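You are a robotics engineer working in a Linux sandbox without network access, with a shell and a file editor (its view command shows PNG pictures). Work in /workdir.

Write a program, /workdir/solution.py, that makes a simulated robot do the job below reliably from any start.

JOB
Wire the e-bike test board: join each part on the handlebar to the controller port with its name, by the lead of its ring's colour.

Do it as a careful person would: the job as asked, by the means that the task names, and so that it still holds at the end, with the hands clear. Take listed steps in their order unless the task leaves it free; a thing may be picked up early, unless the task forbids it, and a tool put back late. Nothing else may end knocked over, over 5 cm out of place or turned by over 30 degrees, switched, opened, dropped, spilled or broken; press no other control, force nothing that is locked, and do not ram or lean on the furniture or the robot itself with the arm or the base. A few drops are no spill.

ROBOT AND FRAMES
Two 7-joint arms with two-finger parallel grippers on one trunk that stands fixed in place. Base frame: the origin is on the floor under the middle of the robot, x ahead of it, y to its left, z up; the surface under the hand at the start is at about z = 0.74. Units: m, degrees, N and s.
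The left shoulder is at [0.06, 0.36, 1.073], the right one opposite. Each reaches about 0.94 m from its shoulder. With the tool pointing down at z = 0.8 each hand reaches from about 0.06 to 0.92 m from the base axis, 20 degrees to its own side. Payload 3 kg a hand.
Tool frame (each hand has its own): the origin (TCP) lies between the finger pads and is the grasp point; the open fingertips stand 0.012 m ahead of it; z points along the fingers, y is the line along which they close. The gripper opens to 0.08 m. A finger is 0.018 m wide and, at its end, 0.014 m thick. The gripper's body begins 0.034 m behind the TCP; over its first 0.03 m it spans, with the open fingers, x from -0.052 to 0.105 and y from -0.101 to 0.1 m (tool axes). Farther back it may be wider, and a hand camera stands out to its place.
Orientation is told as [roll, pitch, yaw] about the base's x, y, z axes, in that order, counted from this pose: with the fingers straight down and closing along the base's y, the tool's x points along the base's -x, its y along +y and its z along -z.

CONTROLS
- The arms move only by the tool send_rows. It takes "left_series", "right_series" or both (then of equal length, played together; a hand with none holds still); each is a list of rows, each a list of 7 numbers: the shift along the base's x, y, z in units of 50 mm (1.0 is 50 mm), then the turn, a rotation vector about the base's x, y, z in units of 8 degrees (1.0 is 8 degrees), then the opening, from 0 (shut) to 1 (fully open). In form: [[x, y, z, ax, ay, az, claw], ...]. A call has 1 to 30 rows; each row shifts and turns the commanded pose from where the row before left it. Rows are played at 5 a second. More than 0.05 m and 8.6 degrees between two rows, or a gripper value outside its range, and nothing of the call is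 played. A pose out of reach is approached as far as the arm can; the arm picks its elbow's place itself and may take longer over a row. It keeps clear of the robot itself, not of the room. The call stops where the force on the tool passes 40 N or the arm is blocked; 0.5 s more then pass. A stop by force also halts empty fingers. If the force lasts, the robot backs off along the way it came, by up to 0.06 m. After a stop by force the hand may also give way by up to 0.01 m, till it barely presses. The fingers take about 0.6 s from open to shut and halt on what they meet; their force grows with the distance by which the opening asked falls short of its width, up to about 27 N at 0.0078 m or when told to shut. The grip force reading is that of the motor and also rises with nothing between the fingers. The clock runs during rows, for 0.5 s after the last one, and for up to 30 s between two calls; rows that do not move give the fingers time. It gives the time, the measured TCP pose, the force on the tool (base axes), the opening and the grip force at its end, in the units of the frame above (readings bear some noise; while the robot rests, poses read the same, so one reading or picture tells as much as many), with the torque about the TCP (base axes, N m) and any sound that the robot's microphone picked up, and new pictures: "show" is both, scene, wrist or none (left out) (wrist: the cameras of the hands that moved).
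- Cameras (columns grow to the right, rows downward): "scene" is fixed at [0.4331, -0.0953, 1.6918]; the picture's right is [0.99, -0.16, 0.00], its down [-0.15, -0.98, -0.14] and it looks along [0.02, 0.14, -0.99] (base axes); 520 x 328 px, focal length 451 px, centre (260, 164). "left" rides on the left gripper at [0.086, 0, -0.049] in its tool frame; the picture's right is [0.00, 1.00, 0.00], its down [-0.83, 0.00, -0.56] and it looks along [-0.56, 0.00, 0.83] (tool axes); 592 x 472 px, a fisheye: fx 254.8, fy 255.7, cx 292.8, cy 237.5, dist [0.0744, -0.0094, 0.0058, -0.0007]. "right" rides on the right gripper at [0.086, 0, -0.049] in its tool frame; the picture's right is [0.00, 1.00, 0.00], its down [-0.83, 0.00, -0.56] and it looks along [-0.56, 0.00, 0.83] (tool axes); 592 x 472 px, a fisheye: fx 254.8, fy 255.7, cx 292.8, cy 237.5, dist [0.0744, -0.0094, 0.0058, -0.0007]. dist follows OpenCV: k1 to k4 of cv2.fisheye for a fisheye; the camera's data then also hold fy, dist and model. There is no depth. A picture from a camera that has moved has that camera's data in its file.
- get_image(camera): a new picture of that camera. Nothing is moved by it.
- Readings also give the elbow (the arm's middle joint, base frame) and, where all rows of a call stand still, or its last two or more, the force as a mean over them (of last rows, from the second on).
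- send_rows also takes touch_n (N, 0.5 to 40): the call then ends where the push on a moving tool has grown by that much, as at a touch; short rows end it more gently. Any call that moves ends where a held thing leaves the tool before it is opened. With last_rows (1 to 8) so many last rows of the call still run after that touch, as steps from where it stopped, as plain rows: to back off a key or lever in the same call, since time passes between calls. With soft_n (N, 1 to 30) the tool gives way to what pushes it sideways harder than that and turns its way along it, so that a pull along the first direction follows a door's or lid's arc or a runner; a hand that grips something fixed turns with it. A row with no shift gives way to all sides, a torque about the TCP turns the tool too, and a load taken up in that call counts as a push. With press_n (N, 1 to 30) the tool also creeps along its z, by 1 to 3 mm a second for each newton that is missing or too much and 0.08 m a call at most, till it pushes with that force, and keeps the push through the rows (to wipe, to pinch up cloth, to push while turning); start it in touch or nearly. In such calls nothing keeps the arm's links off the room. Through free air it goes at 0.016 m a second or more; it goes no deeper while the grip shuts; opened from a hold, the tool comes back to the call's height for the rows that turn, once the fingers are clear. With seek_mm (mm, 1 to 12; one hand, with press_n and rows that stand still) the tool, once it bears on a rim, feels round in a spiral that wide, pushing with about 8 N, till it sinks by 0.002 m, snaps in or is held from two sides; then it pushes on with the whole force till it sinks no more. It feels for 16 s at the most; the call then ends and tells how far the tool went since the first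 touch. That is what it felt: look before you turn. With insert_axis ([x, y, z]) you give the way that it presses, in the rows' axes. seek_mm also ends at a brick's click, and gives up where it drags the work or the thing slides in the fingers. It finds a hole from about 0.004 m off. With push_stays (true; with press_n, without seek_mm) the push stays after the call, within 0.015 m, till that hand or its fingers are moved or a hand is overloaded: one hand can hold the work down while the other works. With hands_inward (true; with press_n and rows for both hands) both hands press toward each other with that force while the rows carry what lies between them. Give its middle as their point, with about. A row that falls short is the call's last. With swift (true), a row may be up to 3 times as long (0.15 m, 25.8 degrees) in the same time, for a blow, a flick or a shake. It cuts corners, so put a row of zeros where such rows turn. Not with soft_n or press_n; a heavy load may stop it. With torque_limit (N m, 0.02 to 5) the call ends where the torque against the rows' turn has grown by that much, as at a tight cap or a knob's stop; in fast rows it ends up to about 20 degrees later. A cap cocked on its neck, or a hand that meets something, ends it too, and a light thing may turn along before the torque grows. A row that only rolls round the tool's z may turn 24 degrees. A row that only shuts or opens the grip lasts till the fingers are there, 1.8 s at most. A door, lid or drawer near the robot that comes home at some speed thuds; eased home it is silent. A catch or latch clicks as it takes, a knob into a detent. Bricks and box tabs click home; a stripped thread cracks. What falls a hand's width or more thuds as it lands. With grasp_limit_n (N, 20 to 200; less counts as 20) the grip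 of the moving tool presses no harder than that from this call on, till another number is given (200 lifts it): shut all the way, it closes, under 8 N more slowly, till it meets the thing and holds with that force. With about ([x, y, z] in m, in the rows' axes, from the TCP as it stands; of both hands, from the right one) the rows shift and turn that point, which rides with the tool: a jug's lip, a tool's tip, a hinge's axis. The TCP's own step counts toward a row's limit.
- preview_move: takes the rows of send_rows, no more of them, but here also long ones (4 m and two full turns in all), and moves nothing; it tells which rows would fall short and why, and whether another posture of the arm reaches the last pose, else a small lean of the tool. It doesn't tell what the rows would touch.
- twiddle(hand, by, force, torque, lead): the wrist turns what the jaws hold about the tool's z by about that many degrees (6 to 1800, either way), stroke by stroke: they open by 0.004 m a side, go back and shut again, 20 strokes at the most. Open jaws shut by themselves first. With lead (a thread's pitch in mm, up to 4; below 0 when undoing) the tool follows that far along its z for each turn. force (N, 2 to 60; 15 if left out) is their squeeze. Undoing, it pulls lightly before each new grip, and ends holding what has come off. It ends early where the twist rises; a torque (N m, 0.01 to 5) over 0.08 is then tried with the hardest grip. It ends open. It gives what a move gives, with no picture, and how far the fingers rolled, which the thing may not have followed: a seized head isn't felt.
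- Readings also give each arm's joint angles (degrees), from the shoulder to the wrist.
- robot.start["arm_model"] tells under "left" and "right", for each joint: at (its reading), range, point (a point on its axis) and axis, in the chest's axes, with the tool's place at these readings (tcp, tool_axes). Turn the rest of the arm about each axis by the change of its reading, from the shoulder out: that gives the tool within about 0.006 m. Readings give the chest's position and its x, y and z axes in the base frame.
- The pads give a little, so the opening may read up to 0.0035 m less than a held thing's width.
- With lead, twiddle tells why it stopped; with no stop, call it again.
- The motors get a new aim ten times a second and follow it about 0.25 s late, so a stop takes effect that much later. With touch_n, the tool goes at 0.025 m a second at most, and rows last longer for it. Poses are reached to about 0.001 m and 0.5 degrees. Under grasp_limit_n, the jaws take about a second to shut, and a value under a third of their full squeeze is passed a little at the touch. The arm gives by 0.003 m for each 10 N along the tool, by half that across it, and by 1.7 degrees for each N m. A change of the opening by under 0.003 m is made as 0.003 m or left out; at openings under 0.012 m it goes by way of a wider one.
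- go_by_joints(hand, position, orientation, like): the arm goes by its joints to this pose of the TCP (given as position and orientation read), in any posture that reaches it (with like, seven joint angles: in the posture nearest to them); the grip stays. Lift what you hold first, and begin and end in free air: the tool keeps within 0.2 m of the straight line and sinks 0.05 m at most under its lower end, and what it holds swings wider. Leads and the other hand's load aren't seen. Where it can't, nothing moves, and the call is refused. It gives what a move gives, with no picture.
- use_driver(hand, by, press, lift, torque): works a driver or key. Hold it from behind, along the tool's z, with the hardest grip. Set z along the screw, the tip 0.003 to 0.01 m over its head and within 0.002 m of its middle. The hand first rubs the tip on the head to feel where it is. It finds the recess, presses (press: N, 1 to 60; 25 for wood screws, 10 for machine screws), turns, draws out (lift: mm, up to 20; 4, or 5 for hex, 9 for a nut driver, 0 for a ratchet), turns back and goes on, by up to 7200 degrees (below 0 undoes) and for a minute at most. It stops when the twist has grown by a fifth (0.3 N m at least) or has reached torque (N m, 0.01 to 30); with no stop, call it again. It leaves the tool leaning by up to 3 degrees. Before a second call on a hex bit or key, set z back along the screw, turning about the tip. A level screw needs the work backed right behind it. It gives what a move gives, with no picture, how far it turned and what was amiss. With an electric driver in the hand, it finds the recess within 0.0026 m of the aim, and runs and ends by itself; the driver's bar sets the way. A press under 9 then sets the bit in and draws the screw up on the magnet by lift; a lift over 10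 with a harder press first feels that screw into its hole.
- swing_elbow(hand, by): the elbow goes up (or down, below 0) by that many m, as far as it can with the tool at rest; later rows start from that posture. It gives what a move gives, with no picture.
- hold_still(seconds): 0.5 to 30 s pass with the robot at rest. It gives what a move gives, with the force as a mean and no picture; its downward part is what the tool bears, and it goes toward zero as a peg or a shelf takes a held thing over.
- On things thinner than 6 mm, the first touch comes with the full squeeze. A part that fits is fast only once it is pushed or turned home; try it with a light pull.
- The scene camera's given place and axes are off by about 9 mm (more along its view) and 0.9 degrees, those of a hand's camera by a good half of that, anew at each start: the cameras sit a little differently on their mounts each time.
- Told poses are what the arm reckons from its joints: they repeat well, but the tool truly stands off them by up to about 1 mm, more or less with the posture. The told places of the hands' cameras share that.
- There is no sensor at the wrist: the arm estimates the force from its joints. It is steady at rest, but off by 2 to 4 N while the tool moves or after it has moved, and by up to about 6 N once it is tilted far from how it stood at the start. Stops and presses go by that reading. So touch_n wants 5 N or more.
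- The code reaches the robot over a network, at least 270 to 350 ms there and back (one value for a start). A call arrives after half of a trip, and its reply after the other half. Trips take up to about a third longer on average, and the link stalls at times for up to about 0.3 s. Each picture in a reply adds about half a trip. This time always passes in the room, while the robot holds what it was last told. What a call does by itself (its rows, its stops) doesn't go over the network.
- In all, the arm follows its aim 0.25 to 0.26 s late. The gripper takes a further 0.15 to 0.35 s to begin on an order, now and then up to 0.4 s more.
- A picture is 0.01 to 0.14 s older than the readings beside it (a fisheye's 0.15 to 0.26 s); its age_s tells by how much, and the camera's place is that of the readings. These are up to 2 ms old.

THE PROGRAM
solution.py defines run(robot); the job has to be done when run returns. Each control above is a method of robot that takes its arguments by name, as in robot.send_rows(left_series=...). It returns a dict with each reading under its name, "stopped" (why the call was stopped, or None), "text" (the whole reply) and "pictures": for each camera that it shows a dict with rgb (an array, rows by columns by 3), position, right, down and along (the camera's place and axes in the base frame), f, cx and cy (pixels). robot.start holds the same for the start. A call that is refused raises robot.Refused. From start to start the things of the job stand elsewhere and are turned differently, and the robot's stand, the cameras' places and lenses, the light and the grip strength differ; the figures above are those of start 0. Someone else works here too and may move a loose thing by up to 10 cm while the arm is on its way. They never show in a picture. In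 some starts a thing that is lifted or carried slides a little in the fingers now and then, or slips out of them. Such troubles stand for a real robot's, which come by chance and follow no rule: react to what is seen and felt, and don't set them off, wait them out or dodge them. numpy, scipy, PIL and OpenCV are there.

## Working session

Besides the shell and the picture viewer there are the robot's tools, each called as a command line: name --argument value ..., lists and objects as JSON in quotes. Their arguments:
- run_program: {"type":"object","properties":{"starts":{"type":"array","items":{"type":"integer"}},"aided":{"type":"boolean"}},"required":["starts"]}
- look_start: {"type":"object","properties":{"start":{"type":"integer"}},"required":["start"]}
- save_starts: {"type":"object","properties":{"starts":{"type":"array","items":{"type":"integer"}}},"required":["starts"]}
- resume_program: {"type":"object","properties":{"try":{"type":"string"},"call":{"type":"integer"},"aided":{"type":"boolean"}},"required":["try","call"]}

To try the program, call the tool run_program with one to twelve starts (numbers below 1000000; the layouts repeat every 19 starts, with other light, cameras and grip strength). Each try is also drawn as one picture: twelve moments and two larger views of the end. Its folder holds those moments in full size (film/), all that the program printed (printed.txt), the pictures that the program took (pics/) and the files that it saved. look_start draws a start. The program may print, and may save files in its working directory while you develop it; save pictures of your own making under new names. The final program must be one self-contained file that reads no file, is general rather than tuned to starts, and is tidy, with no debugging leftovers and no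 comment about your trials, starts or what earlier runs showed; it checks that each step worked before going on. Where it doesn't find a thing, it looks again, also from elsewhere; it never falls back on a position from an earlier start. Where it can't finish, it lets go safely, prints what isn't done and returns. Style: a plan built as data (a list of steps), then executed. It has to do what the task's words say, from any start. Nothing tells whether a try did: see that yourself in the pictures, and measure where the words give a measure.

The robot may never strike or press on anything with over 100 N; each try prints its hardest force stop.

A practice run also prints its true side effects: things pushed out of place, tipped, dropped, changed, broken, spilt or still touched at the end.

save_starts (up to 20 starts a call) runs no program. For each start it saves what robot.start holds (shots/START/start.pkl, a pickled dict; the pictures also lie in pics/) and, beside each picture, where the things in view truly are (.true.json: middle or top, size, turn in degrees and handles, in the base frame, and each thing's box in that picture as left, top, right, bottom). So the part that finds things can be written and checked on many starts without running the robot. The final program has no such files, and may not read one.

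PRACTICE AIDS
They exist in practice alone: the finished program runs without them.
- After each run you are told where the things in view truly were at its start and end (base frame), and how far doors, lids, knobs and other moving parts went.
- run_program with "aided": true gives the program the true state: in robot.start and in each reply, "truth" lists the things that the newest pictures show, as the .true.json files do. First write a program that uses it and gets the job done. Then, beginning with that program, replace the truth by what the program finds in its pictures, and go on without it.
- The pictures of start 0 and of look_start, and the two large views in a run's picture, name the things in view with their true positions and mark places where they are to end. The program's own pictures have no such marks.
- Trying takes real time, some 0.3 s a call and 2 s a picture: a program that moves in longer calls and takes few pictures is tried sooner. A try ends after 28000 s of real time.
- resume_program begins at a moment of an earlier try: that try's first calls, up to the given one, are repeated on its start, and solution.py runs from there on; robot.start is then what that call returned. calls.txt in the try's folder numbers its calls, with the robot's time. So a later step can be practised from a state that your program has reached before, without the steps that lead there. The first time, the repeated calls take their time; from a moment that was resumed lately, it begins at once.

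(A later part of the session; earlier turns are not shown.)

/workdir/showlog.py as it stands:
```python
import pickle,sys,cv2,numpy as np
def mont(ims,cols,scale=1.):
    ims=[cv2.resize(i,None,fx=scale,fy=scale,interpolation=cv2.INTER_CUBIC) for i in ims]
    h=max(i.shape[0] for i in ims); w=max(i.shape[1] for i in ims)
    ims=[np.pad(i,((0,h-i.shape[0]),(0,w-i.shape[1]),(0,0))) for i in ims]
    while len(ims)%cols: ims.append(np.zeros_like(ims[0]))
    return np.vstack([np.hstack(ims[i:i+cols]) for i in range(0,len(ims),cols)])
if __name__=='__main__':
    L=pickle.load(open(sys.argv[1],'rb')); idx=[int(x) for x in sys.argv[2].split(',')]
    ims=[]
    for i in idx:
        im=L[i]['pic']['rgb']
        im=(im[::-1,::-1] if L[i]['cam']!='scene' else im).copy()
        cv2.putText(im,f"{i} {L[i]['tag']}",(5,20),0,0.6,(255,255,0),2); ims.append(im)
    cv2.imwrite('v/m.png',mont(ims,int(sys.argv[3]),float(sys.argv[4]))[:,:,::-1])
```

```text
truly, at the start (base frame, m): orange lead middle [0.521, -0.075, 0.744]; orange plug middle [0.375, 0.024, 0.746], turned 48.0 degrees; orange plug middle [0.674, -0.165, 0.746], turned -122.0 degrees; yellow lead middle [0.546, 0.006, 0.744]; yellow plug middle [0.397, 0.102, 0.746], turned 68.0 degrees; yellow plug middle [0.679, -0.112, 0.746], turned -133.0 degrees; green lead middle [0.397, -0.021, 0.743]; green plug middle [0.273, 0.106, 0.746], turned 44.0 degrees; green plug middle [0.521, -0.148, 0.746], turned -136.0 degrees; blue lead middle [0.466, -0.012, 0.743]; blue plug middle [0.334, 0.107, 0.747], turned 51.0 degrees; blue plug middle [0.587, -0.142, 0.747], turned -138.0 degrees; red lead middle [0.489, 0.05, 0.743]; red plug middle [0.382, 0.192, 0.746], turned 39.0 degrees; red plug middle [0.597, -0.091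, 0.746], turned -143.0 degrees
truly, at the end (base frame, m): orange lead middle [0.521, -0.075, 0.744]; orange plug middle [0.375, 0.024, 0.746], turned 48.0 degrees; orange plug middle [0.674, -0.165, 0.746], turned -122.0 degrees; yellow lead middle [0.546, 0.006, 0.744]; yellow plug middle [0.397, 0.102, 0.746], turned 68.0 degrees; yellow plug middle [0.679, -0.112, 0.746], turned -133.0 degrees; green lead middle [0.415, 0.037, 0.777]; green plug middle [0.277, 0.091, 0.747], turned 44.0 degrees; green plug middle [0.549, 0.104, 0.834], turned -45.0 degrees; blue lead middle [0.466, -0.012, 0.743]; blue plug middle [0.334, 0.107, 0.747], turned 51.0 degrees; blue plug middle [0.587, -0.142, 0.747], turned -138.0 degrees; red lead middle [0.489, 0.05, 0.743]; red plug middle [0.382, 0.192, 0.746], turned 39.0 degrees; red plug middle [0.597, -0.091, 0.746], turned -143.0 degrees
0.753]}], 'pictures': {}}
{'stopped': None, 'text': 'every row is in reach', 'every row is in reach': '', 'truth': [{'name': 'orange lead', 'centre': [0.521, -0.075, 0.744], 'corners': [[0.392, 0.01, 0.746], [0.655, -0.153, 0.746], [0.655, -0.153, 0.746], [0.392, 0.01, 0.746]], 'top_z': 0.747}, {'name': 'orange plug', 'centre': [0.375, 0.024, 0.746], 'size': [0.013, 0.013, 0.048], 'yaw': 48.0, 'tilt': 90, 'foot_top_z': [0.738, 0.754]}, {'name': 'orange plug', 'centre': [0.674, -0.165, 0.746], 'size': [0.013, 0.013, 0.048], 'yaw': -122.0, 'tilt': 90, 'foot_top_z': [0.739, 0.754]}, {'name': 'yellow lead', 'centre': [0.546, 0.006, 0.744], 'corners': [[0.417, 0.094, 0.746], [0.663, -0.097, 0.746], [0.663, -0.097, 0.746], [0.417, 0.094, 0.746]], 'top_z': 0.746}, {'name': 'yellow plug', 'centre': [0.397, 0.102, 0.746], 'size': [0.013, 0.013, 0.048], 'yaw': 68.0, 'tilt': 90, 'foot_top_z': [0.738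, 0.755]}, {'name': 'yellow plug', 'centre': [0.679, -0.112, 0.746], 'size': [0.013, 0.013, 0.048], 'yaw': -133.0, 'tilt': 90, 'foot_top_z': [0.738, 0.755]}, {'name': 'green lead', 'centre': [0.397, -0.021, 0.743], 'corners': [[0.288, 0.09, 0.746], [0.506, -0.133, 0.746], [0.506, -0.133, 0.746], [0.288, 0.09, 0.746]], 'top_z': 0.746}, {'name': 'green plug', 'centre': [0.273, 0.106, 0.746], 'size': [0.013, 0.013, 0.048], 'yaw': 44.0, 'tilt': 90, 'foot_top_z': [0.739, 0.753]}, {'name': 'green plug', 'centre': [0.521, -0.148, 0.746], 'size': [0.013, 0.013, 0.048], 'yaw': -136.0, 'tilt': 90, 'foot_top_z': [0.74, 0.753]}, {'name': 'blue lead', 'centre': [0.466, -0.012, 0.743], 'corners': [[0.351, 0.093, 0.746], [0.572, -0.126, 0.746], [0.572, -0.126, 0.746], [0.351, 0.093, 0.746]], 'top_z': 0.746}, {'name': 'blue plug', 'centre': [0.334, 0.107, 0.747], 'size': [0.013, 0.013, 0.048], 'yaw': 51.0, 'tilt': 90, 'foot_top_z': [0.74, 0.753]}, {'name': 'blue plug', 'centre': [0.587, -0.142, 0.747], 'size': [0.013, 0.013, 0.048], 'yaw': -138.0, 'tilt': 90, 'foot_top_z': [0.74, 0.753]}, {'name': 'red lead', 'centre': [0.489, 0.05, 0.743], 'corners': [[0.583, -0.073, 0.746], [0.583, -0.073, 0.746], [0.395, 0.175, 0.746], [0.395, 0.175, 0.746]], 'top_z': 0.746}, {'name': 'red plug', 'centre': [0.382, 0.192, 0.746], 'size': [0.013, 0.013, 0.048], 'yaw': 39.0, 'tilt': 90, 'foot_top_z': [0.74, 0.753]}, {'name': 'red plug', 'centre': [0.597, -0.091, 0.746], 'size': [0.013, 0.013, 0.048], 'yaw': -143.0, 'tilt': 90, 'foot_top_z': [0.74, 0.753]}], 'pictures': {}}
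0.0113
real s 78 cpu 2 sim 44.7

start 6: the program ran to its end; ended at 48 s after 30 calls; force stops 0; side effects: eb green lead b is still touched; picture: runs/007_start6/film.png
truly, at the start (base frame, m): orange lead middle [0.522, -0.062, 0.745]; orange plug middle [0.487, 0.108, 0.747], turned 4.0 degrees; orange plug middle [0.617, -0.206, 0.746], turned -135.0 degrees; yellow lead middle [0.488, 0.075, 0.743]; yellow plug middle [0.356, 0.195, 0.746], turned 47.0 degrees; yellow plug middle [0.618, -0.045, 0.746], turned -133.0 degrees; green lead middle [0.395, -0.034, 0.743]; green plug middle [0.273, 0.096, 0.746], turned 43.0 degrees; green plug middle [0.517, -0.164, 0.746], turned -137.0 degrees; blue lead middle [0.425, 0.015, 0.743]; blue plug middle [0.29, 0.13, 0.746], turned 49.0 degrees; blue plug middle [0.561, -0.099, 0.746], turned -130.0 degrees; red lead middle [0.5, -0.012, 0.743]; red plug middle [0.375, 0.114, 0.746], turned 45.0 degrees; red plug middle [0.625, -0.138, 0.746], turned -135.0 degrees
truly, at the end (base frame, m): orange lead middle [0.522, -0.062, 0.745]; orange plug middle [0.487, 0.108, 0.747], turned 4.0 degrees; orange plug middle [0.617, -0.206, 0.746], turned -135.0 degrees; yellow lead middle [0.488, 0.075, 0.743]; yellow plug middle [0.356, 0.195, 0.746], turned 47.0 degrees; yellow plug middle [0.618, -0.045, 0.746], turned -133.0 degrees; green lead middle [0.413, 0.036, 0.777]; green plug middle [0.274, 0.088, 0.747], turned 45.0 degrees; green plug middle [0.547, 0.104, 0.834], turned -45.0 degrees; blue lead middle [0.425, 0.015, 0.743]; blue plug middle [0.29, 0.13, 0.746], turned 49.0 degrees; blue plug middle [0.561, -0.099, 0.746], turned -130.0 degrees; red lead middle [0.5, -0.012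, 0.743]; red plug middle [0.375, 0.114, 0.746], turned 45.0 degrees; red plug middle [0.625, -0.138, 0.746], turned -135.0 degrees
': [0.74, 0.753]}], 'pictures': {}}
{'stopped': None, 'text': 'every row is in reach', 'every row is in reach': '', 'truth': [{'name': 'orange lead', 'centre': [0.522, -0.062, 0.745], 'corners': [[0.602, -0.191, 0.746], [0.602, -0.191, 0.746], [0.488, 0.086, 0.747], [0.488, 0.086, 0.747]], 'top_z': 0.747}, {'name': 'orange plug', 'centre': [0.487, 0.108, 0.747], 'size': [0.013, 0.013, 0.048], 'yaw': 4.0, 'tilt': 89, 'foot_top_z': [0.738, 0.756]}, {'name': 'orange plug', 'centre': [0.617, -0.206, 0.746], 'size': [0.013, 0.013, 0.048], 'yaw': -135.0, 'tilt': 90, 'foot_top_z': [0.738, 0.755]}, {'name': 'yellow lead', 'centre': [0.488, 0.075, 0.743], 'corners': [[0.372, 0.181, 0.746], [0.602, -0.03, 0.746], [0.602, -0.03, 0.746], [0.372, 0.181, 0.746]], 'top_z': 0.746}, {'name': 'yellow plug', 'centre': [0.356, 0.195, 0.746], 'size': [0.013, 0.013, 0.048], 'yaw': 47.0, 'tilt': 90, 'foot_top_z': [0.74, 0.753]}, {'name': 'yellow plug', 'centre': [0.618, -0.045, 0.746], 'size': [0.013, 0.013, 0.048], 'yaw': -133.0, 'tilt': 90, 'foot_top_z': [0.74, 0.753]}, {'name': 'green lead', 'centre': [0.395, -0.034, 0.743], 'corners': [[0.288, 0.08, 0.746], [0.502, -0.148, 0.746], [0.502, -0.148, 0.746], [0.288, 0.08, 0.746]], 'top_z': 0.746}, {'name': 'green plug', 'centre': [0.273, 0.096, 0.746], 'size': [0.013, 0.013, 0.048], 'yaw': 43.0, 'tilt': 90, 'foot_top_z': [0.739, 0.753]}, {'name': 'green plug', 'centre': [0.517, -0.164, 0.746], 'size': [0.013, 0.013, 0.048], 'yaw': -137.0, 'tilt': 90, 'foot_top_z': [0.74, 0.753]}, {'name': 'blue lead', 'centre': [0.425, 0.015, 0.743], 'corners': [[0.306, 0.116, 0.746], [0.544, -0.085, 0.746], [0.544, -0.085, 0.746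], [0.306, 0.116, 0.746]], 'top_z': 0.746}, {'name': 'blue plug', 'centre': [0.29, 0.13, 0.746], 'size': [0.013, 0.013, 0.048], 'yaw': 49.0, 'tilt': 90, 'foot_top_z': [0.74, 0.753]}, {'name': 'blue plug', 'centre': [0.561, -0.099, 0.746], 'size': [0.013, 0.013, 0.048], 'yaw': -130.0, 'tilt': 90, 'foot_top_z': [0.74, 0.753]}, {'name': 'red lead', 'centre': [0.5, -0.012, 0.743], 'corners': [[0.39, 0.099, 0.746], [0.61, -0.123, 0.746], [0.61, -0.123, 0.746], [0.39, 0.099, 0.746]], 'top_z': 0.746}, {'name': 'red plug', 'centre': [0.375, 0.114, 0.746], 'size': [0.013, 0.013, 0.048], 'yaw': 45.0, 'tilt': 90, 'foot_top_z': [0.74, 0.753]}, {'name': 'red plug', 'centre': [0.625, -0.138, 0.746], 'size': [0.013, 0.013, 0.048], 'yaw': -135.0, 'tilt': 90, 'foot_top_z': [0.74, 0.753]}], 'pictures': {}}
0.0117
real s 90 cpu 3 sim 47.4

start 7: the program ran to its end; ended at 43 s after 30 calls; force stops 0; side effects: none; picture: runs/007_start7/film.png
truly, at the start (base frame, m): orange lead middle [0.732, -0.111, 0.743]; orange plug middle [0.578, -0.022, 0.746], turned 57.0 degrees; orange plug middle [0.887, -0.197, 0.746], turned -120.0 degrees; yellow lead middle [0.66, 0.032, 0.743]; yellow plug middle [0.538, 0.161, 0.746], turned 44.0 degrees; yellow plug middle [0.784, -0.095, 0.746], turned -135.0 degrees; green lead middle [0.633, -0.108, 0.743]; green plug middle [0.5, 0.011, 0.746], turned 48.0 degrees; green plug middle [0.764, -0.227, 0.746], turned -132.0 degrees; blue lead middle [0.595, -0.017, 0.745]; blue plug middle [0.464, 0.103, 0.746], turned 48.0 degrees; blue plug middle [0.719, -0.144, 0.747], turned -137.0 degrees; red lead middle [0.718, -0.006, 0.743]; red plug middle [0.592, 0.119, 0.746], turned 46.0 degrees; red plug middle [0.843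, -0.134, 0.746], turned -135.0 degrees
truly, at the end (base frame, m): orange lead middle [0.732, -0.111, 0.743]; orange plug middle [0.578, -0.022, 0.747], turned 57.0 degrees; orange plug middle [0.887, -0.197, 0.747], turned -120.0 degrees; yellow lead middle [0.66, 0.032, 0.743]; yellow plug middle [0.538, 0.161, 0.746], turned 44.0 degrees; yellow plug middle [0.784, -0.095, 0.746], turned -135.0 degrees; green lead middle [0.632, -0.107, 0.743]; green plug middle [0.5, 0.012, 0.747], turned 48.0 degrees; green plug middle [0.764, -0.227, 0.747], turned -132.0 degrees; blue lead middle [0.595, -0.017, 0.745]; blue plug middle [0.465, 0.104, 0.747], turned 48.0 degrees; blue plug middle [0.719, -0.144, 0.747], turned -137.0 degrees; red lead middle [0.718, -0.006, 0.743]; red plug middle [0.592, 0.119, 0.746], turned 46.0 degrees; red plug middle [0.843, -0.134, 0.746], turned -135.0 degrees
.753]}], 'pictures': {}}
{'stopped': None, 'text': 'every row is in reach', 'every row is in reach': '', 'truth': [{'name': 'orange lead', 'centre': [0.732, -0.111, 0.743], 'corners': [[0.596, -0.034, 0.746], [0.868, -0.186, 0.746], [0.868, -0.186, 0.746], [0.596, -0.034, 0.746]], 'top_z': 0.746}, {'name': 'orange plug', 'centre': [0.578, -0.022, 0.746], 'size': [0.013, 0.013, 0.048], 'yaw': 57.0, 'tilt': 90, 'foot_top_z': [0.739, 0.753]}, {'name': 'orange plug', 'centre': [0.887, -0.197, 0.746], 'size': [0.013, 0.013, 0.048], 'yaw': -120.0, 'tilt': 90, 'foot_top_z': [0.74, 0.753]}, {'name': 'yellow lead', 'centre': [0.66, 0.032, 0.743], 'corners': [[0.553, 0.146, 0.746], [0.769, -0.08, 0.746], [0.769, -0.08, 0.746], [0.553, 0.146, 0.746]], 'top_z': 0.746}, {'name': 'yellow plug', 'centre': [0.538, 0.161, 0.746], 'size': [0.013, 0.013, 0.048], 'yaw': 44.0, 'tilt': 90, 'foot_top_z':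 [0.739, 0.753]}, {'name': 'yellow plug', 'centre': [0.784, -0.095, 0.746], 'size': [0.013, 0.013, 0.048], 'yaw': -135.0, 'tilt': 90, 'foot_top_z': [0.74, 0.753]}, {'name': 'green lead', 'centre': [0.633, -0.108, 0.743], 'corners': [[0.517, -0.003, 0.746], [0.748, -0.212, 0.746], [0.748, -0.212, 0.746], [0.517, -0.003, 0.746]], 'top_z': 0.746}, {'name': 'green plug', 'centre': [0.5, 0.011, 0.746], 'size': [0.013, 0.013, 0.048], 'yaw': 48.0, 'tilt': 90, 'foot_top_z': [0.739, 0.753]}, {'name': 'green plug', 'centre': [0.764, -0.227, 0.746], 'size': [0.013, 0.013, 0.048], 'yaw': -132.0, 'tilt': 90, 'foot_top_z': [0.74, 0.753]}, {'name': 'blue lead', 'centre': [0.595, -0.017, 0.745], 'corners': [[0.48, 0.089, 0.746], [0.704, -0.128, 0.747], [0.704, -0.128, 0.747], [0.48, 0.089, 0.746]], 'top_z': 0.747}, {'name': 'blue plug', 'centre': [0.464, 0.103, 0.746], 'size': [0.013, 0.013, 0.048], 'yaw': 48.0, 'tilt': 90, 'foot_top_z': [0.738, 0.755]}, {'name': 'blue plug', 'centre': [0.719, -0.144, 0.747], 'size': [0.013, 0.013, 0.048], 'yaw': -137.0, 'tilt': 90, 'foot_top_z': [0.738, 0.755]}, {'name': 'red lead', 'centre': [0.718, -0.006, 0.743], 'corners': [[0.608, 0.104, 0.746], [0.827, -0.118, 0.746], [0.827, -0.118, 0.746], [0.608, 0.104, 0.746]], 'top_z': 0.746}, {'name': 'red plug', 'centre': [0.592, 0.119, 0.746], 'size': [0.013, 0.013, 0.048], 'yaw': 46.0, 'tilt': 90, 'foot_top_z': [0.74, 0.753]}, {'name': 'red plug', 'centre': [0.843, -0.134, 0.746], 'size': [0.013, 0.013, 0.048], 'yaw': -135.0, 'tilt': 90, 'foot_top_z': [0.74, 0.753]}], 'pictures': {}}
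0.0
real s 71 cpu 2 sim 42.2

start 8: the program ran to its end; ended at 45 s after 30 calls; force stops 0; side effects: eb green lead b is still touched; picture: runs/007_start8/film.png
truly, at the start (base frame, m): orange lead middle [0.524, -0.107, 0.743]; orange plug middle [0.396, 0.017, 0.746], turned 46.0 degrees; orange plug middle [0.652, -0.231, 0.746], turned -134.0 degrees; yellow lead middle [0.574, 0.004, 0.743]; yellow plug middle [0.443, 0.123, 0.746], turned 48.0 degrees; yellow plug middle [0.706, -0.116, 0.746], turned -132.0 degrees; green lead middle [0.423, -0.041, 0.743]; green plug middle [0.292, 0.079, 0.746], turned 48.0 degrees; green plug middle [0.554, -0.161, 0.746], turned -132.0 degrees; blue lead middle [0.465, -0.013, 0.743]; blue plug middle [0.342, 0.115, 0.746], turned 44.0 degrees; blue plug middle [0.588, -0.142, 0.746], turned -136.0 degrees; red lead middle [0.539, -0.038, 0.743]; red plug middle [0.421, 0.095, 0.746], turned 42.0 degrees; red plug middle [0.657, -0.171, 0.746], turned -138.0 degrees
truly, at the end (base frame, m): orange lead middle [0.524, -0.107, 0.743]; orange plug middle [0.397, 0.017, 0.747], turned 46.0 degrees; orange plug middle [0.652, -0.231, 0.747], turned -134.0 degrees; yellow lead middle [0.574, 0.004, 0.743]; yellow plug middle [0.443, 0.123, 0.746], turned 48.0 degrees; yellow plug middle [0.706, -0.116, 0.746], turned -132.0 degrees; green lead middle [0.447, 0.001, 0.777]; green plug middle [0.306, 0.051, 0.747], turned 47.0 degrees; green plug middle [0.583, 0.067, 0.834], turned -45.0 degrees; blue lead middle [0.465, -0.013, 0.743]; blue plug middle [0.342, 0.115, 0.746], turned 44.0 degrees; blue plug middle [0.588, -0.142, 0.746], turned -136.0 degrees; red lead middle [0.539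, -0.038, 0.743]; red plug middle [0.421, 0.095, 0.746], turned 42.0 degrees; red plug middle [0.657, -0.171, 0.746], turned -138.0 degrees
 0.753]}], 'pictures': {}}
{'stopped': None, 'text': 'every row is in reach', 'every row is in reach': '', 'truth': [{'name': 'orange lead', 'centre': [0.524, -0.107, 0.743], 'corners': [[0.412, 0.002, 0.746], [0.636, -0.216, 0.746], [0.636, -0.216, 0.746], [0.412, 0.002, 0.746]], 'top_z': 0.746}, {'name': 'orange plug', 'centre': [0.396, 0.017, 0.746], 'size': [0.013, 0.013, 0.048], 'yaw': 46.0, 'tilt': 90, 'foot_top_z': [0.739, 0.753]}, {'name': 'orange plug', 'centre': [0.652, -0.231, 0.746], 'size': [0.013, 0.013, 0.048], 'yaw': -134.0, 'tilt': 90, 'foot_top_z': [0.74, 0.753]}, {'name': 'yellow lead', 'centre': [0.574, 0.004, 0.743], 'corners': [[0.459, 0.108, 0.746], [0.69, -0.101, 0.746], [0.69, -0.101, 0.746], [0.459, 0.108, 0.746]], 'top_z': 0.746}, {'name': 'yellow plug', 'centre': [0.443, 0.123, 0.746], 'size': [0.013, 0.013, 0.048], 'yaw': 48.0, 'tilt': 90, 'foot_top_z': [0.739, 0.753]}, {'name': 'yellow plug', 'centre': [0.706, -0.116, 0.746], 'size': [0.013, 0.013, 0.048], 'yaw': -132.0, 'tilt': 90, 'foot_top_z': [0.74, 0.753]}, {'name': 'green lead', 'centre': [0.423, -0.041, 0.743], 'corners': [[0.308, 0.064, 0.746], [0.538, -0.147, 0.746], [0.538, -0.147, 0.746], [0.308, 0.064, 0.746]], 'top_z': 0.746}, {'name': 'green plug', 'centre': [0.292, 0.079, 0.746], 'size': [0.013, 0.013, 0.048], 'yaw': 48.0, 'tilt': 90, 'foot_top_z': [0.739, 0.753]}, {'name': 'green plug', 'centre': [0.554, -0.161, 0.746], 'size': [0.013, 0.013, 0.048], 'yaw': -132.0, 'tilt': 90, 'foot_top_z': [0.74, 0.753]}, {'name': 'blue lead', 'centre': [0.465, -0.013, 0.743], 'corners': [[0.357, 0.1, 0.746], [0.573, -0.126, 0.746], [0.573, -0.126, 0.746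], [0.357, 0.1, 0.746]], 'top_z': 0.746}, {'name': 'blue plug', 'centre': [0.342, 0.115, 0.746], 'size': [0.013, 0.013, 0.048], 'yaw': 44.0, 'tilt': 90, 'foot_top_z': [0.74, 0.753]}, {'name': 'blue plug', 'centre': [0.588, -0.142, 0.746], 'size': [0.013, 0.013, 0.048], 'yaw': -136.0, 'tilt': 90, 'foot_top_z': [0.74, 0.753]}, {'name': 'red lead', 'centre': [0.539, -0.038, 0.743], 'corners': [[0.643, -0.154, 0.746], [0.643, -0.154, 0.746], [0.435, 0.078, 0.746], [0.435, 0.078, 0.746]], 'top_z': 0.746}, {'name': 'red plug', 'centre': [0.421, 0.095, 0.746], 'size': [0.013, 0.013, 0.048], 'yaw': 42.0, 'tilt': 90, 'foot_top_z': [0.74, 0.753]}, {'name': 'red plug', 'centre': [0.657, -0.171, 0.746], 'size': [0.013, 0.013, 0.048], 'yaw': -138.0, 'tilt': 90, 'foot_top_z': [0.74, 0.753]}], 'pictures': {}}
0.0112
real s 103 cpu 3 sim 44.7

start 9: the program ran to its end; ended at 49 s after 30 calls; force stops 0; side effects: eb green lead b is still touched; picture: runs/007_start9/film.png
truly, at the start (base frame, m): orange lead middle [0.591, -0.058, 0.743]; orange plug middle [0.488, 0.087, 0.747], turned 33.0 degrees; orange plug middle [0.696, -0.201, 0.746], turned -144.0 degrees; yellow lead middle [0.53, 0.035, 0.743]; yellow plug middle [0.41, 0.165, 0.746], turned 42.0 degrees; yellow plug middle [0.651, -0.095, 0.746], turned -137.0 degrees; green lead middle [0.471, -0.098, 0.743]; green plug middle [0.34, 0.022, 0.746], turned 47.0 degrees; green plug middle [0.601, -0.219, 0.746], turned -133.0 degrees; blue lead middle [0.494, -0.044, 0.743]; blue plug middle [0.371, 0.084, 0.746], turned 44.0 degrees; blue plug middle [0.618, -0.172, 0.746], turned -136.0 degrees; red lead middle [0.511, -0.012, 0.743]; red plug middle [0.387, 0.116, 0.746], turned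 44.0 degrees; red plug middle [0.635, -0.139, 0.746], turned -136.0 degrees
truly, at the end (base frame, m): orange lead middle [0.591, -0.058, 0.743]; orange plug middle [0.488, 0.087, 0.747], turned 33.0 degrees; orange plug middle [0.696, -0.201, 0.746], turned -144.0 degrees; yellow lead middle [0.53, 0.035, 0.743]; yellow plug middle [0.41, 0.165, 0.746], turned 42.0 degrees; yellow plug middle [0.651, -0.095, 0.746], turned -137.0 degrees; green lead middle [0.454, -0.011, 0.778]; green plug middle [0.322, 0.036, 0.747], turned 36.0 degrees; green plug middle [0.584, 0.067, 0.833], turned -45.0 degrees; blue lead middle [0.494, -0.044, 0.743]; blue plug middle [0.371, 0.084, 0.746], turned 44.0 degrees; blue plug middle [0.618, -0.172, 0.746], turned -136.0 degrees; red lead middle [0.511, -0.012, 0.743]; red plug middle [0.387, 0.116, 0.746], turned 44.0 degrees; red plug middle [0.635, -0.139, 0.746], turned -136.0 degrees
_z': [0.74, 0.753]}], 'pictures': {}}
{'stopped': None, 'text': 'every row is in reach', 'every row is in reach': '', 'truth': [{'name': 'orange lead', 'centre': [0.591, -0.058, 0.743], 'corners': [[0.684, -0.183, 0.746], [0.684, -0.183, 0.746], [0.5, 0.068, 0.747], [0.5, 0.068, 0.747]], 'top_z': 0.747}, {'name': 'orange plug', 'centre': [0.488, 0.087, 0.747], 'size': [0.013, 0.013, 0.048], 'yaw': 33.0, 'tilt': 88, 'foot_top_z': [0.739, 0.754]}, {'name': 'orange plug', 'centre': [0.696, -0.201, 0.746], 'size': [0.013, 0.013, 0.048], 'yaw': -144.0, 'tilt': 90, 'foot_top_z': [0.74, 0.753]}, {'name': 'yellow lead', 'centre': [0.53, 0.035, 0.743], 'corners': [[0.424, 0.149, 0.746], [0.636, -0.08, 0.746], [0.636, -0.08, 0.746], [0.424, 0.149, 0.746]], 'top_z': 0.746}, {'name': 'yellow plug', 'centre': [0.41, 0.165, 0.746], 'size': [0.013, 0.013,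 0.048], 'yaw': 42.0, 'tilt': 90, 'foot_top_z': [0.74, 0.753]}, {'name': 'yellow plug', 'centre': [0.651, -0.095, 0.746], 'size': [0.013, 0.013, 0.048], 'yaw': -137.0, 'tilt': 90, 'foot_top_z': [0.74, 0.753]}, {'name': 'green lead', 'centre': [0.471, -0.098, 0.743], 'corners': [[0.356, 0.007, 0.746], [0.585, -0.204, 0.746], [0.585, -0.204, 0.746], [0.356, 0.007, 0.746]], 'top_z': 0.746}, {'name': 'green plug', 'centre': [0.34, 0.022, 0.746], 'size': [0.013, 0.013, 0.048], 'yaw': 47.0, 'tilt': 90, 'foot_top_z': [0.739, 0.753]}, {'name': 'green plug', 'centre': [0.601, -0.219, 0.746], 'size': [0.013, 0.013, 0.048], 'yaw': -133.0, 'tilt': 90, 'foot_top_z': [0.74, 0.753]}, {'name': 'blue lead', 'centre': [0.494, -0.044, 0.743], 'corners': [[0.386, 0.068, 0.746], [0.603, -0.156, 0.746], [0.603, -0.156, 0.746], [0.386, 0.068, 0.746]], 'top_z': 0.746}, {'name': 'blue plug', 'centre': [0.371, 0.084, 0.746], 'size': [0.013, 0.013, 0.048], 'yaw': 44.0, 'tilt': 90, 'foot_top_z': [0.74, 0.753]}, {'name': 'blue plug', 'centre': [0.618, -0.172, 0.746], 'size': [0.013, 0.013, 0.048], 'yaw': -136.0, 'tilt': 90, 'foot_top_z': [0.74, 0.753]}, {'name': 'red lead', 'centre': [0.511, -0.012, 0.743], 'corners': [[0.402, 0.1, 0.746], [0.62, -0.123, 0.746], [0.62, -0.123, 0.746], [0.402, 0.1, 0.746]], 'top_z': 0.746}, {'name': 'red plug', 'centre': [0.387, 0.116, 0.746], 'size': [0.013, 0.013, 0.048], 'yaw': 44.0, 'tilt': 90, 'foot_top_z': [0.74, 0.753]}, {'name': 'red plug', 'centre': [0.635, -0.139, 0.746], 'size': [0.013, 0.013, 0.048], 'yaw': -136.0, 'tilt': 90, 'foot_top_z': [0.74, 0.753]}], 'pictures': {}}
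0.0112
real s 99 cpu 3 sim 48.2

start 10: the program ran to its end; ended at 48 s after 30 calls; force stops 0; side effects: eb green lead b is still touched; picture: runs/007_start10/film.png
truly, at the start (base frame, m): orange lead middle [0.627, -0.129, 0.743]; orange plug middle [0.492, -0.012, 0.747], turned 52.0 degrees; orange plug middle [0.753, -0.254, 0.746], turned -136.0 degrees; yellow lead middle [0.611, 0.036, 0.743]; yellow plug middle [0.48, 0.156, 0.746], turned 48.0 degrees; yellow plug middle [0.743, -0.084, 0.746], turned -132.0 degrees; green lead middle [0.498, -0.048, 0.743]; green plug middle [0.369, 0.074, 0.746], turned 47.0 degrees; green plug middle [0.617, -0.179, 0.746], turned -142.0 degrees; blue lead middle [0.571, -0.09, 0.743]; blue plug middle [0.463, 0.051, 0.747], turned 37.0 degrees; blue plug middle [0.681, -0.23, 0.747], turned -144.0 degrees; red lead middle [0.551, 0.003, 0.743]; red plug middle [0.426, 0.13, 0.746], turned 44.0 degrees; red plug middle [0.676, -0.124, 0.746], turned -136.0 degrees
truly, at the end (base frame, m): orange lead middle [0.627, -0.129, 0.743]; orange plug middle [0.492, -0.012, 0.747], turned 52.0 degrees; orange plug middle [0.753, -0.254, 0.746], turned -136.0 degrees; yellow lead middle [0.611, 0.036, 0.743]; yellow plug middle [0.48, 0.156, 0.746], turned 48.0 degrees; yellow plug middle [0.743, -0.084, 0.746], turned -132.0 degrees; green lead middle [0.527, 0.007, 0.78]; green plug middle [0.384, 0.051, 0.747], turned 47.0 degrees; green plug middle [0.664, 0.076, 0.833], turned -47.0 degrees; blue lead middle [0.571, -0.09, 0.743]; blue plug middle [0.463, 0.051, 0.747], turned 37.0 degrees; blue plug middle [0.681, -0.23, 0.747], turned -144.0 degrees; red lead middle [0.551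, 0.003, 0.743]; red plug middle [0.426, 0.13, 0.746], turned 44.0 degrees; red plug middle [0.676, -0.124, 0.746], turned -136.0 degrees
4, 0.753]}], 'pictures': {}}
{'stopped': None, 'text': 'every row is in reach', 'every row is in reach': '', 'truth': [{'name': 'orange lead', 'centre': [0.627, -0.129, 0.743], 'corners': [[0.509, -0.026, 0.747], [0.738, -0.238, 0.746], [0.738, -0.238, 0.746], [0.509, -0.026, 0.747]], 'top_z': 0.747}, {'name': 'orange plug', 'centre': [0.492, -0.012, 0.747], 'size': [0.013, 0.013, 0.048], 'yaw': 52.0, 'tilt': 89, 'foot_top_z': [0.74, 0.753]}, {'name': 'orange plug', 'centre': [0.753, -0.254, 0.746], 'size': [0.013, 0.013, 0.048], 'yaw': -136.0, 'tilt': 90, 'foot_top_z': [0.74, 0.753]}, {'name': 'yellow lead', 'centre': [0.611, 0.036, 0.743], 'corners': [[0.496, 0.141, 0.746], [0.727, -0.069, 0.746], [0.727, -0.069, 0.746], [0.496, 0.141, 0.746]], 'top_z': 0.746}, {'name': 'yellow plug', 'centre': [0.48, 0.156, 0.746], 'size': [0.013, 0.013, 0.048], 'yaw': 48.0, 'tilt': 90, 'foot_top_z': [0.739, 0.753]}, {'name': 'yellow plug', 'centre': [0.743, -0.084, 0.746], 'size': [0.013, 0.013, 0.048], 'yaw': -132.0, 'tilt': 90, 'foot_top_z': [0.74, 0.753]}, {'name': 'green lead', 'centre': [0.498, -0.048, 0.743], 'corners': [[0.385, 0.06, 0.746], [0.604, -0.162, 0.746], [0.604, -0.162, 0.746], [0.385, 0.06, 0.746]], 'top_z': 0.746}, {'name': 'green plug', 'centre': [0.369, 0.074, 0.746], 'size': [0.013, 0.013, 0.048], 'yaw': 47.0, 'tilt': 90, 'foot_top_z': [0.739, 0.753]}, {'name': 'green plug', 'centre': [0.617, -0.179, 0.746], 'size': [0.013, 0.013, 0.048], 'yaw': -142.0, 'tilt': 90, 'foot_top_z': [0.74, 0.753]}, {'name': 'blue lead', 'centre': [0.571, -0.09, 0.743], 'corners': [[0.668, -0.212, 0.746], [0.668, -0.212, 0.746], [0.476, 0.033, 0.746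], [0.476, 0.033, 0.746]], 'top_z': 0.746}, {'name': 'blue plug', 'centre': [0.463, 0.051, 0.747], 'size': [0.013, 0.013, 0.048], 'yaw': 37.0, 'tilt': 90, 'foot_top_z': [0.74, 0.753]}, {'name': 'blue plug', 'centre': [0.681, -0.23, 0.747], 'size': [0.013, 0.013, 0.048], 'yaw': -144.0, 'tilt': 90, 'foot_top_z': [0.74, 0.753]}, {'name': 'red lead', 'centre': [0.551, 0.003, 0.743], 'corners': [[0.441, 0.114, 0.746], [0.66, -0.108, 0.746], [0.66, -0.108, 0.746], [0.441, 0.114, 0.746]], 'top_z': 0.746}, {'name': 'red plug', 'centre': [0.426, 0.13, 0.746], 'size': [0.013, 0.013, 0.048], 'yaw': 44.0, 'tilt': 90, 'foot_top_z': [0.74, 0.753]}, {'name': 'red plug', 'centre': [0.676, -0.124, 0.746], 'size': [0.013, 0.013, 0.048], 'yaw': -136.0, 'tilt': 90, 'foot_top_z': [0.74, 0.753]}], 'pictures': {}}
0.0114
real s 90 cpu 3 sim 47.1

start 11: the program ran to its end; ended at 47 s after 30 calls; force stops 0; side effects: eb green lead b is still touched; picture: runs/007_start11/film.png
truly, at the start (base frame, m): orange lead middle [0.551, -0.101, 0.743]; orange plug middle [0.412, 0.01, 0.746], turned 51.0 degrees; orange plug middle [0.69, -0.212, 0.746], turned -129.0 degrees; yellow lead middle [0.541, 0.04, 0.743]; yellow plug middle [0.417, 0.168, 0.746], turned 44.0 degrees; yellow plug middle [0.664, -0.087, 0.746], turned -136.0 degrees; green lead middle [0.449, -0.073, 0.743]; green plug middle [0.33, 0.059, 0.746], turned 42.0 degrees; green plug middle [0.567, -0.206, 0.746], turned -138.0 degrees; blue lead middle [0.489, -0.032, 0.744]; blue plug middle [0.364, 0.093, 0.746], turned 45.0 degrees; blue plug middle [0.615, -0.158, 0.747], turned -135.0 degrees; red lead middle [0.596, -0.073, 0.743]; red plug middle [0.454, 0.035, 0.746], turned 53.0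 degrees; red plug middle [0.738, -0.18, 0.746], turned -127.0 degrees
truly, at the end (base frame, m): orange lead middle [0.551, -0.101, 0.743]; orange plug middle [0.412, 0.01, 0.746], turned 51.0 degrees; orange plug middle [0.69, -0.212, 0.746], turned -129.0 degrees; yellow lead middle [0.541, 0.04, 0.743]; yellow plug middle [0.417, 0.168, 0.746], turned 44.0 degrees; yellow plug middle [0.664, -0.087, 0.746], turned -136.0 degrees; green lead middle [0.45, 0.003, 0.778]; green plug middle [0.322, 0.067, 0.747], turned 36.0 degrees; green plug middle [0.583, 0.068, 0.834], turned -46.0 degrees; blue lead middle [0.489, -0.032, 0.744]; blue plug middle [0.364, 0.093, 0.746], turned 45.0 degrees; blue plug middle [0.615, -0.158, 0.747], turned -135.0 degrees; red lead middle [0.596, -0.073, 0.743]; red plug middle [0.454, 0.035, 0.746], turned 53.0 degrees; red plug middle [0.738, -0.18, 0.746], turned -127.0 degrees
.74, 0.753]}], 'pictures': {}}
{'stopped': None, 'text': 'every row is in reach', 'every row is in reach': '', 'truth': [{'name': 'orange lead', 'centre': [0.551, -0.101, 0.743], 'corners': [[0.429, -0.004, 0.746], [0.673, -0.198, 0.746], [0.673, -0.198, 0.746], [0.429, -0.004, 0.746]], 'top_z': 0.746}, {'name': 'orange plug', 'centre': [0.412, 0.01, 0.746], 'size': [0.013, 0.013, 0.048], 'yaw': 51.0, 'tilt': 90, 'foot_top_z': [0.739, 0.753]}, {'name': 'orange plug', 'centre': [0.69, -0.212, 0.746], 'size': [0.013, 0.013, 0.048], 'yaw': -129.0, 'tilt': 90, 'foot_top_z': [0.74, 0.753]}, {'name': 'yellow lead', 'centre': [0.541, 0.04, 0.743], 'corners': [[0.432, 0.152, 0.746], [0.649, -0.072, 0.746], [0.649, -0.072, 0.746], [0.432, 0.152, 0.746]], 'top_z': 0.746}, {'name': 'yellow plug', 'centre': [0.417, 0.168, 0.746], 'size': [0.013, 0.013, 0.048], 'yaw':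 44.0, 'tilt': 90, 'foot_top_z': [0.739, 0.753]}, {'name': 'yellow plug', 'centre': [0.664, -0.087, 0.746], 'size': [0.013, 0.013, 0.048], 'yaw': -136.0, 'tilt': 90, 'foot_top_z': [0.74, 0.753]}, {'name': 'green lead', 'centre': [0.449, -0.073, 0.743], 'corners': [[0.552, -0.19, 0.746], [0.552, -0.19, 0.746], [0.345, 0.043, 0.746], [0.345, 0.043, 0.746]], 'top_z': 0.746}, {'name': 'green plug', 'centre': [0.33, 0.059, 0.746], 'size': [0.013, 0.013, 0.048], 'yaw': 42.0, 'tilt': 90, 'foot_top_z': [0.739, 0.753]}, {'name': 'green plug', 'centre': [0.567, -0.206, 0.746], 'size': [0.013, 0.013, 0.048], 'yaw': -138.0, 'tilt': 90, 'foot_top_z': [0.74, 0.753]}, {'name': 'blue lead', 'centre': [0.489, -0.032, 0.744], 'corners': [[0.379, 0.078, 0.746], [0.6, -0.143, 0.748], [0.6, -0.143, 0.748], [0.379, 0.078, 0.746]], 'top_z': 0.748}, {'name': 'blue plug', 'centre': [0.364, 0.093, 0.746], 'size': [0.013, 0.013, 0.048], 'yaw': 45.0, 'tilt': 90, 'foot_top_z': [0.74, 0.753]}, {'name': 'blue plug', 'centre': [0.615, -0.158, 0.747], 'size': [0.013, 0.013, 0.048], 'yaw': -135.0, 'tilt': 88, 'foot_top_z': [0.739, 0.755]}, {'name': 'red lead', 'centre': [0.596, -0.073, 0.743], 'corners': [[0.472, 0.021, 0.746], [0.72, -0.167, 0.746], [0.72, -0.167, 0.746], [0.472, 0.021, 0.746]], 'top_z': 0.746}, {'name': 'red plug', 'centre': [0.454, 0.035, 0.746], 'size': [0.013, 0.013, 0.048], 'yaw': 53.0, 'tilt': 90, 'foot_top_z': [0.74, 0.753]}, {'name': 'red plug', 'centre': [0.738, -0.18, 0.746], 'size': [0.013, 0.013, 0.048], 'yaw': -127.0, 'tilt': 90, 'foot_top_z': [0.74, 0.753]}], 'pictures': {}}
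0.0118
real s 104 cpu 3 sim 46.1
```

```bash
cd /workdir; ls runs
```

```text
002_start0
003_start0
004_start0
005_start0
006_start0
007_start0
007_start1
007_start10
007_start11
007_start2
007_start3
007_start4
007_start5
007_start6
007_start7
007_start8
007_start9
```

```bash
cd /workdir && cat > dev.py <<'E'
import pickle,sys,time,glob
from showlog import mont
def src(*parts):
    return ''.join(open(f'/workdir/src/{p}.py').read() for p in parts)
def load(run): return pickle.load(open(f'/workdir/runs/{run}/rec.pkl','rb'))
def pics_of(calls,cam='right'):
    out=[]; last=None
    for name,kw,r,where in calls:
        if name=='get_image':
            if kw['camera']==cam: out.append(dict(r['pictures'][cam],truth=r.get('truth'),read=last,where=where))
        elif 't' in r: last=r
    return out
E
for s in 0 1 2 3 4 5 6 7 8 9 10 11; do cut -c1-200 runs/007_start$s/printed.txt | sed -n '2,3p;5,6p' | cut -c1-170 | tr '\n' '|' | cut -c1-330; echo; done; sed -n 6,9p runs/007_start0/printed.txt | cut -c1-700
python - <<'E'
from dev import *
st,c=load('007_start7')
for n,kw,r,w in c:
    if n=='send_rows': print(r['t'],r['right_position'],r['right_orientation'],r['right_joint angles'],r['stopped'])
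E
```

```text
5 [0.56814154 0.04604484 0.74166474] -45.195240987688074|10 [0.56816441 0.04610394 0.74156946] -45.20258935737737|64 [0.57272447 0.05577878 0.74104459] -44.88541443722015 [ 0.00267579  0.00365557  0.00957276  0.00025666  0.00280588 -0.00729634]|{'stopped': None, 'text': 'right hand would fall short: row 1 (row 1: the arm is stre

5 [0.5398616  0.08637338 0.74576248] -44.45605682133059|10 [0.53979033 0.08632867 0.74516345] -44.45983050111604|63 [0.53696797 0.09176919 0.74139258] -44.943794259289675 [ 0.00725351 -0.00247266  0.00363774  0.00255706 -0.00549495  0.00817194]|{'stopped': None, 'text': 'right hand would fall short: row 1 (row 1: the arm is stre

5 [0.56986614 0.04950506 0.74083346] -45.07952818506712|10 [0.57007079 0.04979299 0.74148006] -45.09582767480552|66 [0.5719256  0.05583892 0.74045599] -44.98191372967982 [ 0.00241066  0.0005753   0.00557313 -0.0055523  -0.00015988 -0.00481746]|{'stopped': None, 'text': 'right hand would fall short: row 1 (row 1: the arm is stret

5 [0.6465869  0.05637165 0.74271274] -45.346431510914|10 [0.64627401 0.05613854 0.74127039] -45.363358700036564|66 [0.64290504 0.05648988 0.74163344] -45.0005433823264 [ 0.00160084  0.00064771 -0.00217053  0.01071691  0.00363761 -0.00526968]|{'stopped': None, 'text': 'right hand would fall short: row 1 (row 1: the arm is stretch

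5 [0.64329921 0.05969347 0.73207772] -44.45260397981098|10 [0.64374648 0.06022212 0.73344458] -44.47988148366669|63 [0.64126484 0.05622015 0.74078627] -45.063845301299075 [ 0.00063437  0.00352803 -0.00702752 -0.0078736  -0.00718171  0.00999752]|{'stopped': None, 'text': 'right hand would fall short: row 1 (row 1: the arm is stre

5 [0.53489952 0.09522865 0.73880851] -44.692542748345836|10 [0.53522267 0.09562707 0.73982251] -44.7105661415798| -7.60308428e-03 -6.61460125e-06]|65 [0.53704649 0.0912785  0.74092669] -45.091885477169726 [-3.30335997e-03 -1.24615047e-03 -2.05502074e-03 -8.66105066e-03|

5 [0.54438497 0.09768725 0.74189886] -45.02880774694348|10 [0.54431639 0.09770786 0.74135987] -45.04863354449603|55 [0.53745356 0.09130347 0.74205186] -44.911091368124126 [-0.00057747 -0.00420236 -0.00885237 -0.00090357  0.00373697  0.00065771]|{'stopped': None, 'text': 'right hand would fall short: row 1 (row 1: the arm is stre

5 [0.71622271 0.05837227 0.74037349] -44.52653219848387|10 [0.71623095 0.05847298 0.74014504] -44.54381500945067|68 [0.71212508 0.05601205 0.74006823] -44.969832201757974 [ 0.00203453 -0.00194306 -0.00423097  0.00199638 -0.00570825  0.00272813]|{'stopped': None, 'text': 'right hand would fall short: row 1 (row 1: the arm is stre

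4 [0.57396241 0.05313745 0.73577115] -44.61956093070873|10 [0.57433679 0.05358125 0.73668739] -44.628300766024566|64 [0.57104496 0.05586982 0.74056399] -45.04251562783122 [ 0.00524965  0.00322188 -0.00210181 -0.00364001 -0.0075736   0.00126619]|{'stopped': None, 'text': 'right hand would fall short: row 1 (row 1: the arm is stre

5 [0.56576183 0.04801822 0.74812467] -45.46183942583597|10 [0.56581193 0.04812845 0.74799004] -45.47718477349085| -3.57973737e-04 -4.21804427e-03]|56 [0.57339593 0.05514011 0.74300201] -45.275859552088676 [-0.00120896  0.00034586  0.0114048   0.00031593  0.00151466 -0.0051334 ]|

5 [0.64156625 0.05517292 0.74286307] -45.13146765373499|10 [0.64201172 0.05571284 0.74427591] -45.14715842370006|63 [0.64387145 0.05547757 0.74184532] -44.98462541843001 [-0.002355   -0.00266748  0.00220434 -0.00898951  0.00253847 -0.00364769]|{'stopped': None, 'text': 'right hand would fall short: row 1 (row 1: the arm is stret

5 [0.57516675 0.05453324 0.73750306] -45.800643570000425|10 [0.57535523 0.05483331 0.73799216] -45.832352612622465|65 [0.57241421 0.05788267 0.74254465] -45.076691263720356 [ 0.00156026  0.00271131 -0.00238005 -0.00855139  0.01189626 -0.00472108]|{'stopped': None, 'text': 'right hand would fall short: row 1 (row 1: the arm is st

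{'stopped': None, 'text': 'right hand would fall short: row 1 (row 1: the arm is stretched; short by 0.382 m and 0.0 degrees; no clear posture reaches the last pose from here)', 'right hand would fall short': 'row 1 (row 1: the arm is stretched; short by 0.382 m and 0.0 degrees; no clear posture reaches the last pose from here)', 'truth': [{'name': 'orange lead', 'centre': [0.502, -0.077, 0.743], 'corners': [[0.393, 0.035, 0.746], [0.611, -0.189, 0.746], [0.611, -0.189, 0.746], [0.393, 0.035, 0.746]], 'top_z': 0.746}, {'name': 'orange plug', 'centre': [0.378, 0.05, 0.746], 'size': [0.013, 0.013, 0.048], 'yaw': 44.0, 'tilt': 90, 'foot_top_z': [0.739, 0.753]}, {'name': 'orange plug', 'centre':
{'stopped': None, 'text': 'every row is in reach', 'every row is in reach': '', 'truth': [{'name': 'orange lead', 'centre': [0.502, -0.077, 0.743], 'corners': [[0.393, 0.035, 0.746], [0.611, -0.189, 0.746], [0.611, -0.189, 0.746], [0.393, 0.035, 0.746]], 'top_z': 0.746}, {'name': 'orange plug', 'centre': [0.378, 0.05, 0.746], 'size': [0.013, 0.013, 0.048], 'yaw': 44.0, 'tilt': 90, 'foot_top_z': [0.739, 0.753]}, {'name': 'orange plug', 'centre': [0.626, -0.204, 0.746], 'size': [0.013, 0.013, 0.048], 'yaw': -136.0, 'tilt': 90, 'foot_top_z': [0.74, 0.753]}, {'name': 'yellow lead', 'centre': [0.543, 0.039, 0.743], 'corners': [[0.435, 0.153, 0.746], [0.65, -0.074, 0.746], [0.65, -0.074, 0.746], [
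0.0115
real s 77 cpu 3 sim 46.0
3.5 [0.5995, -0.2177, 1.104] [-0.1, 0.0, 0.0] [10.2, 0.5, 4.6, 113.0, -0.1, 66.6, 14.8] None
7.4 [0.6666, -0.0191, 0.9399] [-0.1, -29.8, 45.0] [9.7, 27.1, 20.1, 114.6, 2.4, 11.3, -21.8] None
10.1 [0.6171, 0.1, 0.8803] [-0.1, -30.3, 25.6] [53.1, 37.0, -14.4, 108.0, -4.0, 7.0, 22.0] None
12.3 [0.6952, 0.0366, 0.8648] [-0.3, -31.7, 45.8] [16.0, 43.1, 16.5, 101.5, -7.2, 6.4, -13.6] None
14.7 [0.7593, -0.0413, 0.8801] [0.1, -30.2, 65.6] [-7.9, 51.5, 36.7, 90.1, -9.3, 25.6, -45.7] None
17.2 [0.8296, -0.118, 0.9229] [0.0, -0.6, 53.4] [12.2, 70.3, 17.5, 29.1, -16.2, 81.3, -32.8] None
20.1 [0.6377, -0.0702, 0.9023] [-2.6, -18.6, 53.7] [-1.7, 26.7, 27.4, 119.0, -12.9, 20.0, -20.4] None
22.9 [0.5793, 0.1275, 0.9323] [-0.2, -0.6, 53.3] [24.4, 39.2, 24.0, 85.8, -17.8, 58.2, -0.4] None
28.9 [0.717, -0.1762, 0.7678] [-5.9, -38.0, -32.1] [38.9, 49.2, -22.6, 101.4, -50.2, 24.1, 105.3] None
30.8 [0.7178, -0.1761, 0.764] [-5.8, -37.9, -32.2] [38.8, 49.7, -22.5, 101.0, -50.0, 23.8, 105.3] stopped in row 4 (right hand): the force on the tool changed by as much as was asked; the commanded pose now lies on the row's line, as far along as the tool got
33.0 [0.7169, -0.1757, 0.7639] [-5.9, -37.9, -32.2] [38.9, 49.7, -22.5, 101.0, -50.0, 23.9, 105.4] None
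35.2 [0.76, -0.2247, 0.7995] [-0.3, -20.1, -41.8] [15.5, 46.1, -3.5, 94.6, -28.2, 30.9, 78.5] None
39.6 [0.7396, -0.0285, 0.7869] [-0.1, -20.0, 45.0] [-0.2, 58.3, 29.4, 86.8, -35.9, 24.7, -1.4] None
42.2 [0.7201, 0.0648, 0.8426] [-0.1, -20.0, 44.9] [8.9, 55.8, 29.7, 81.1, -33.6, 31.5, 4.3] None
```

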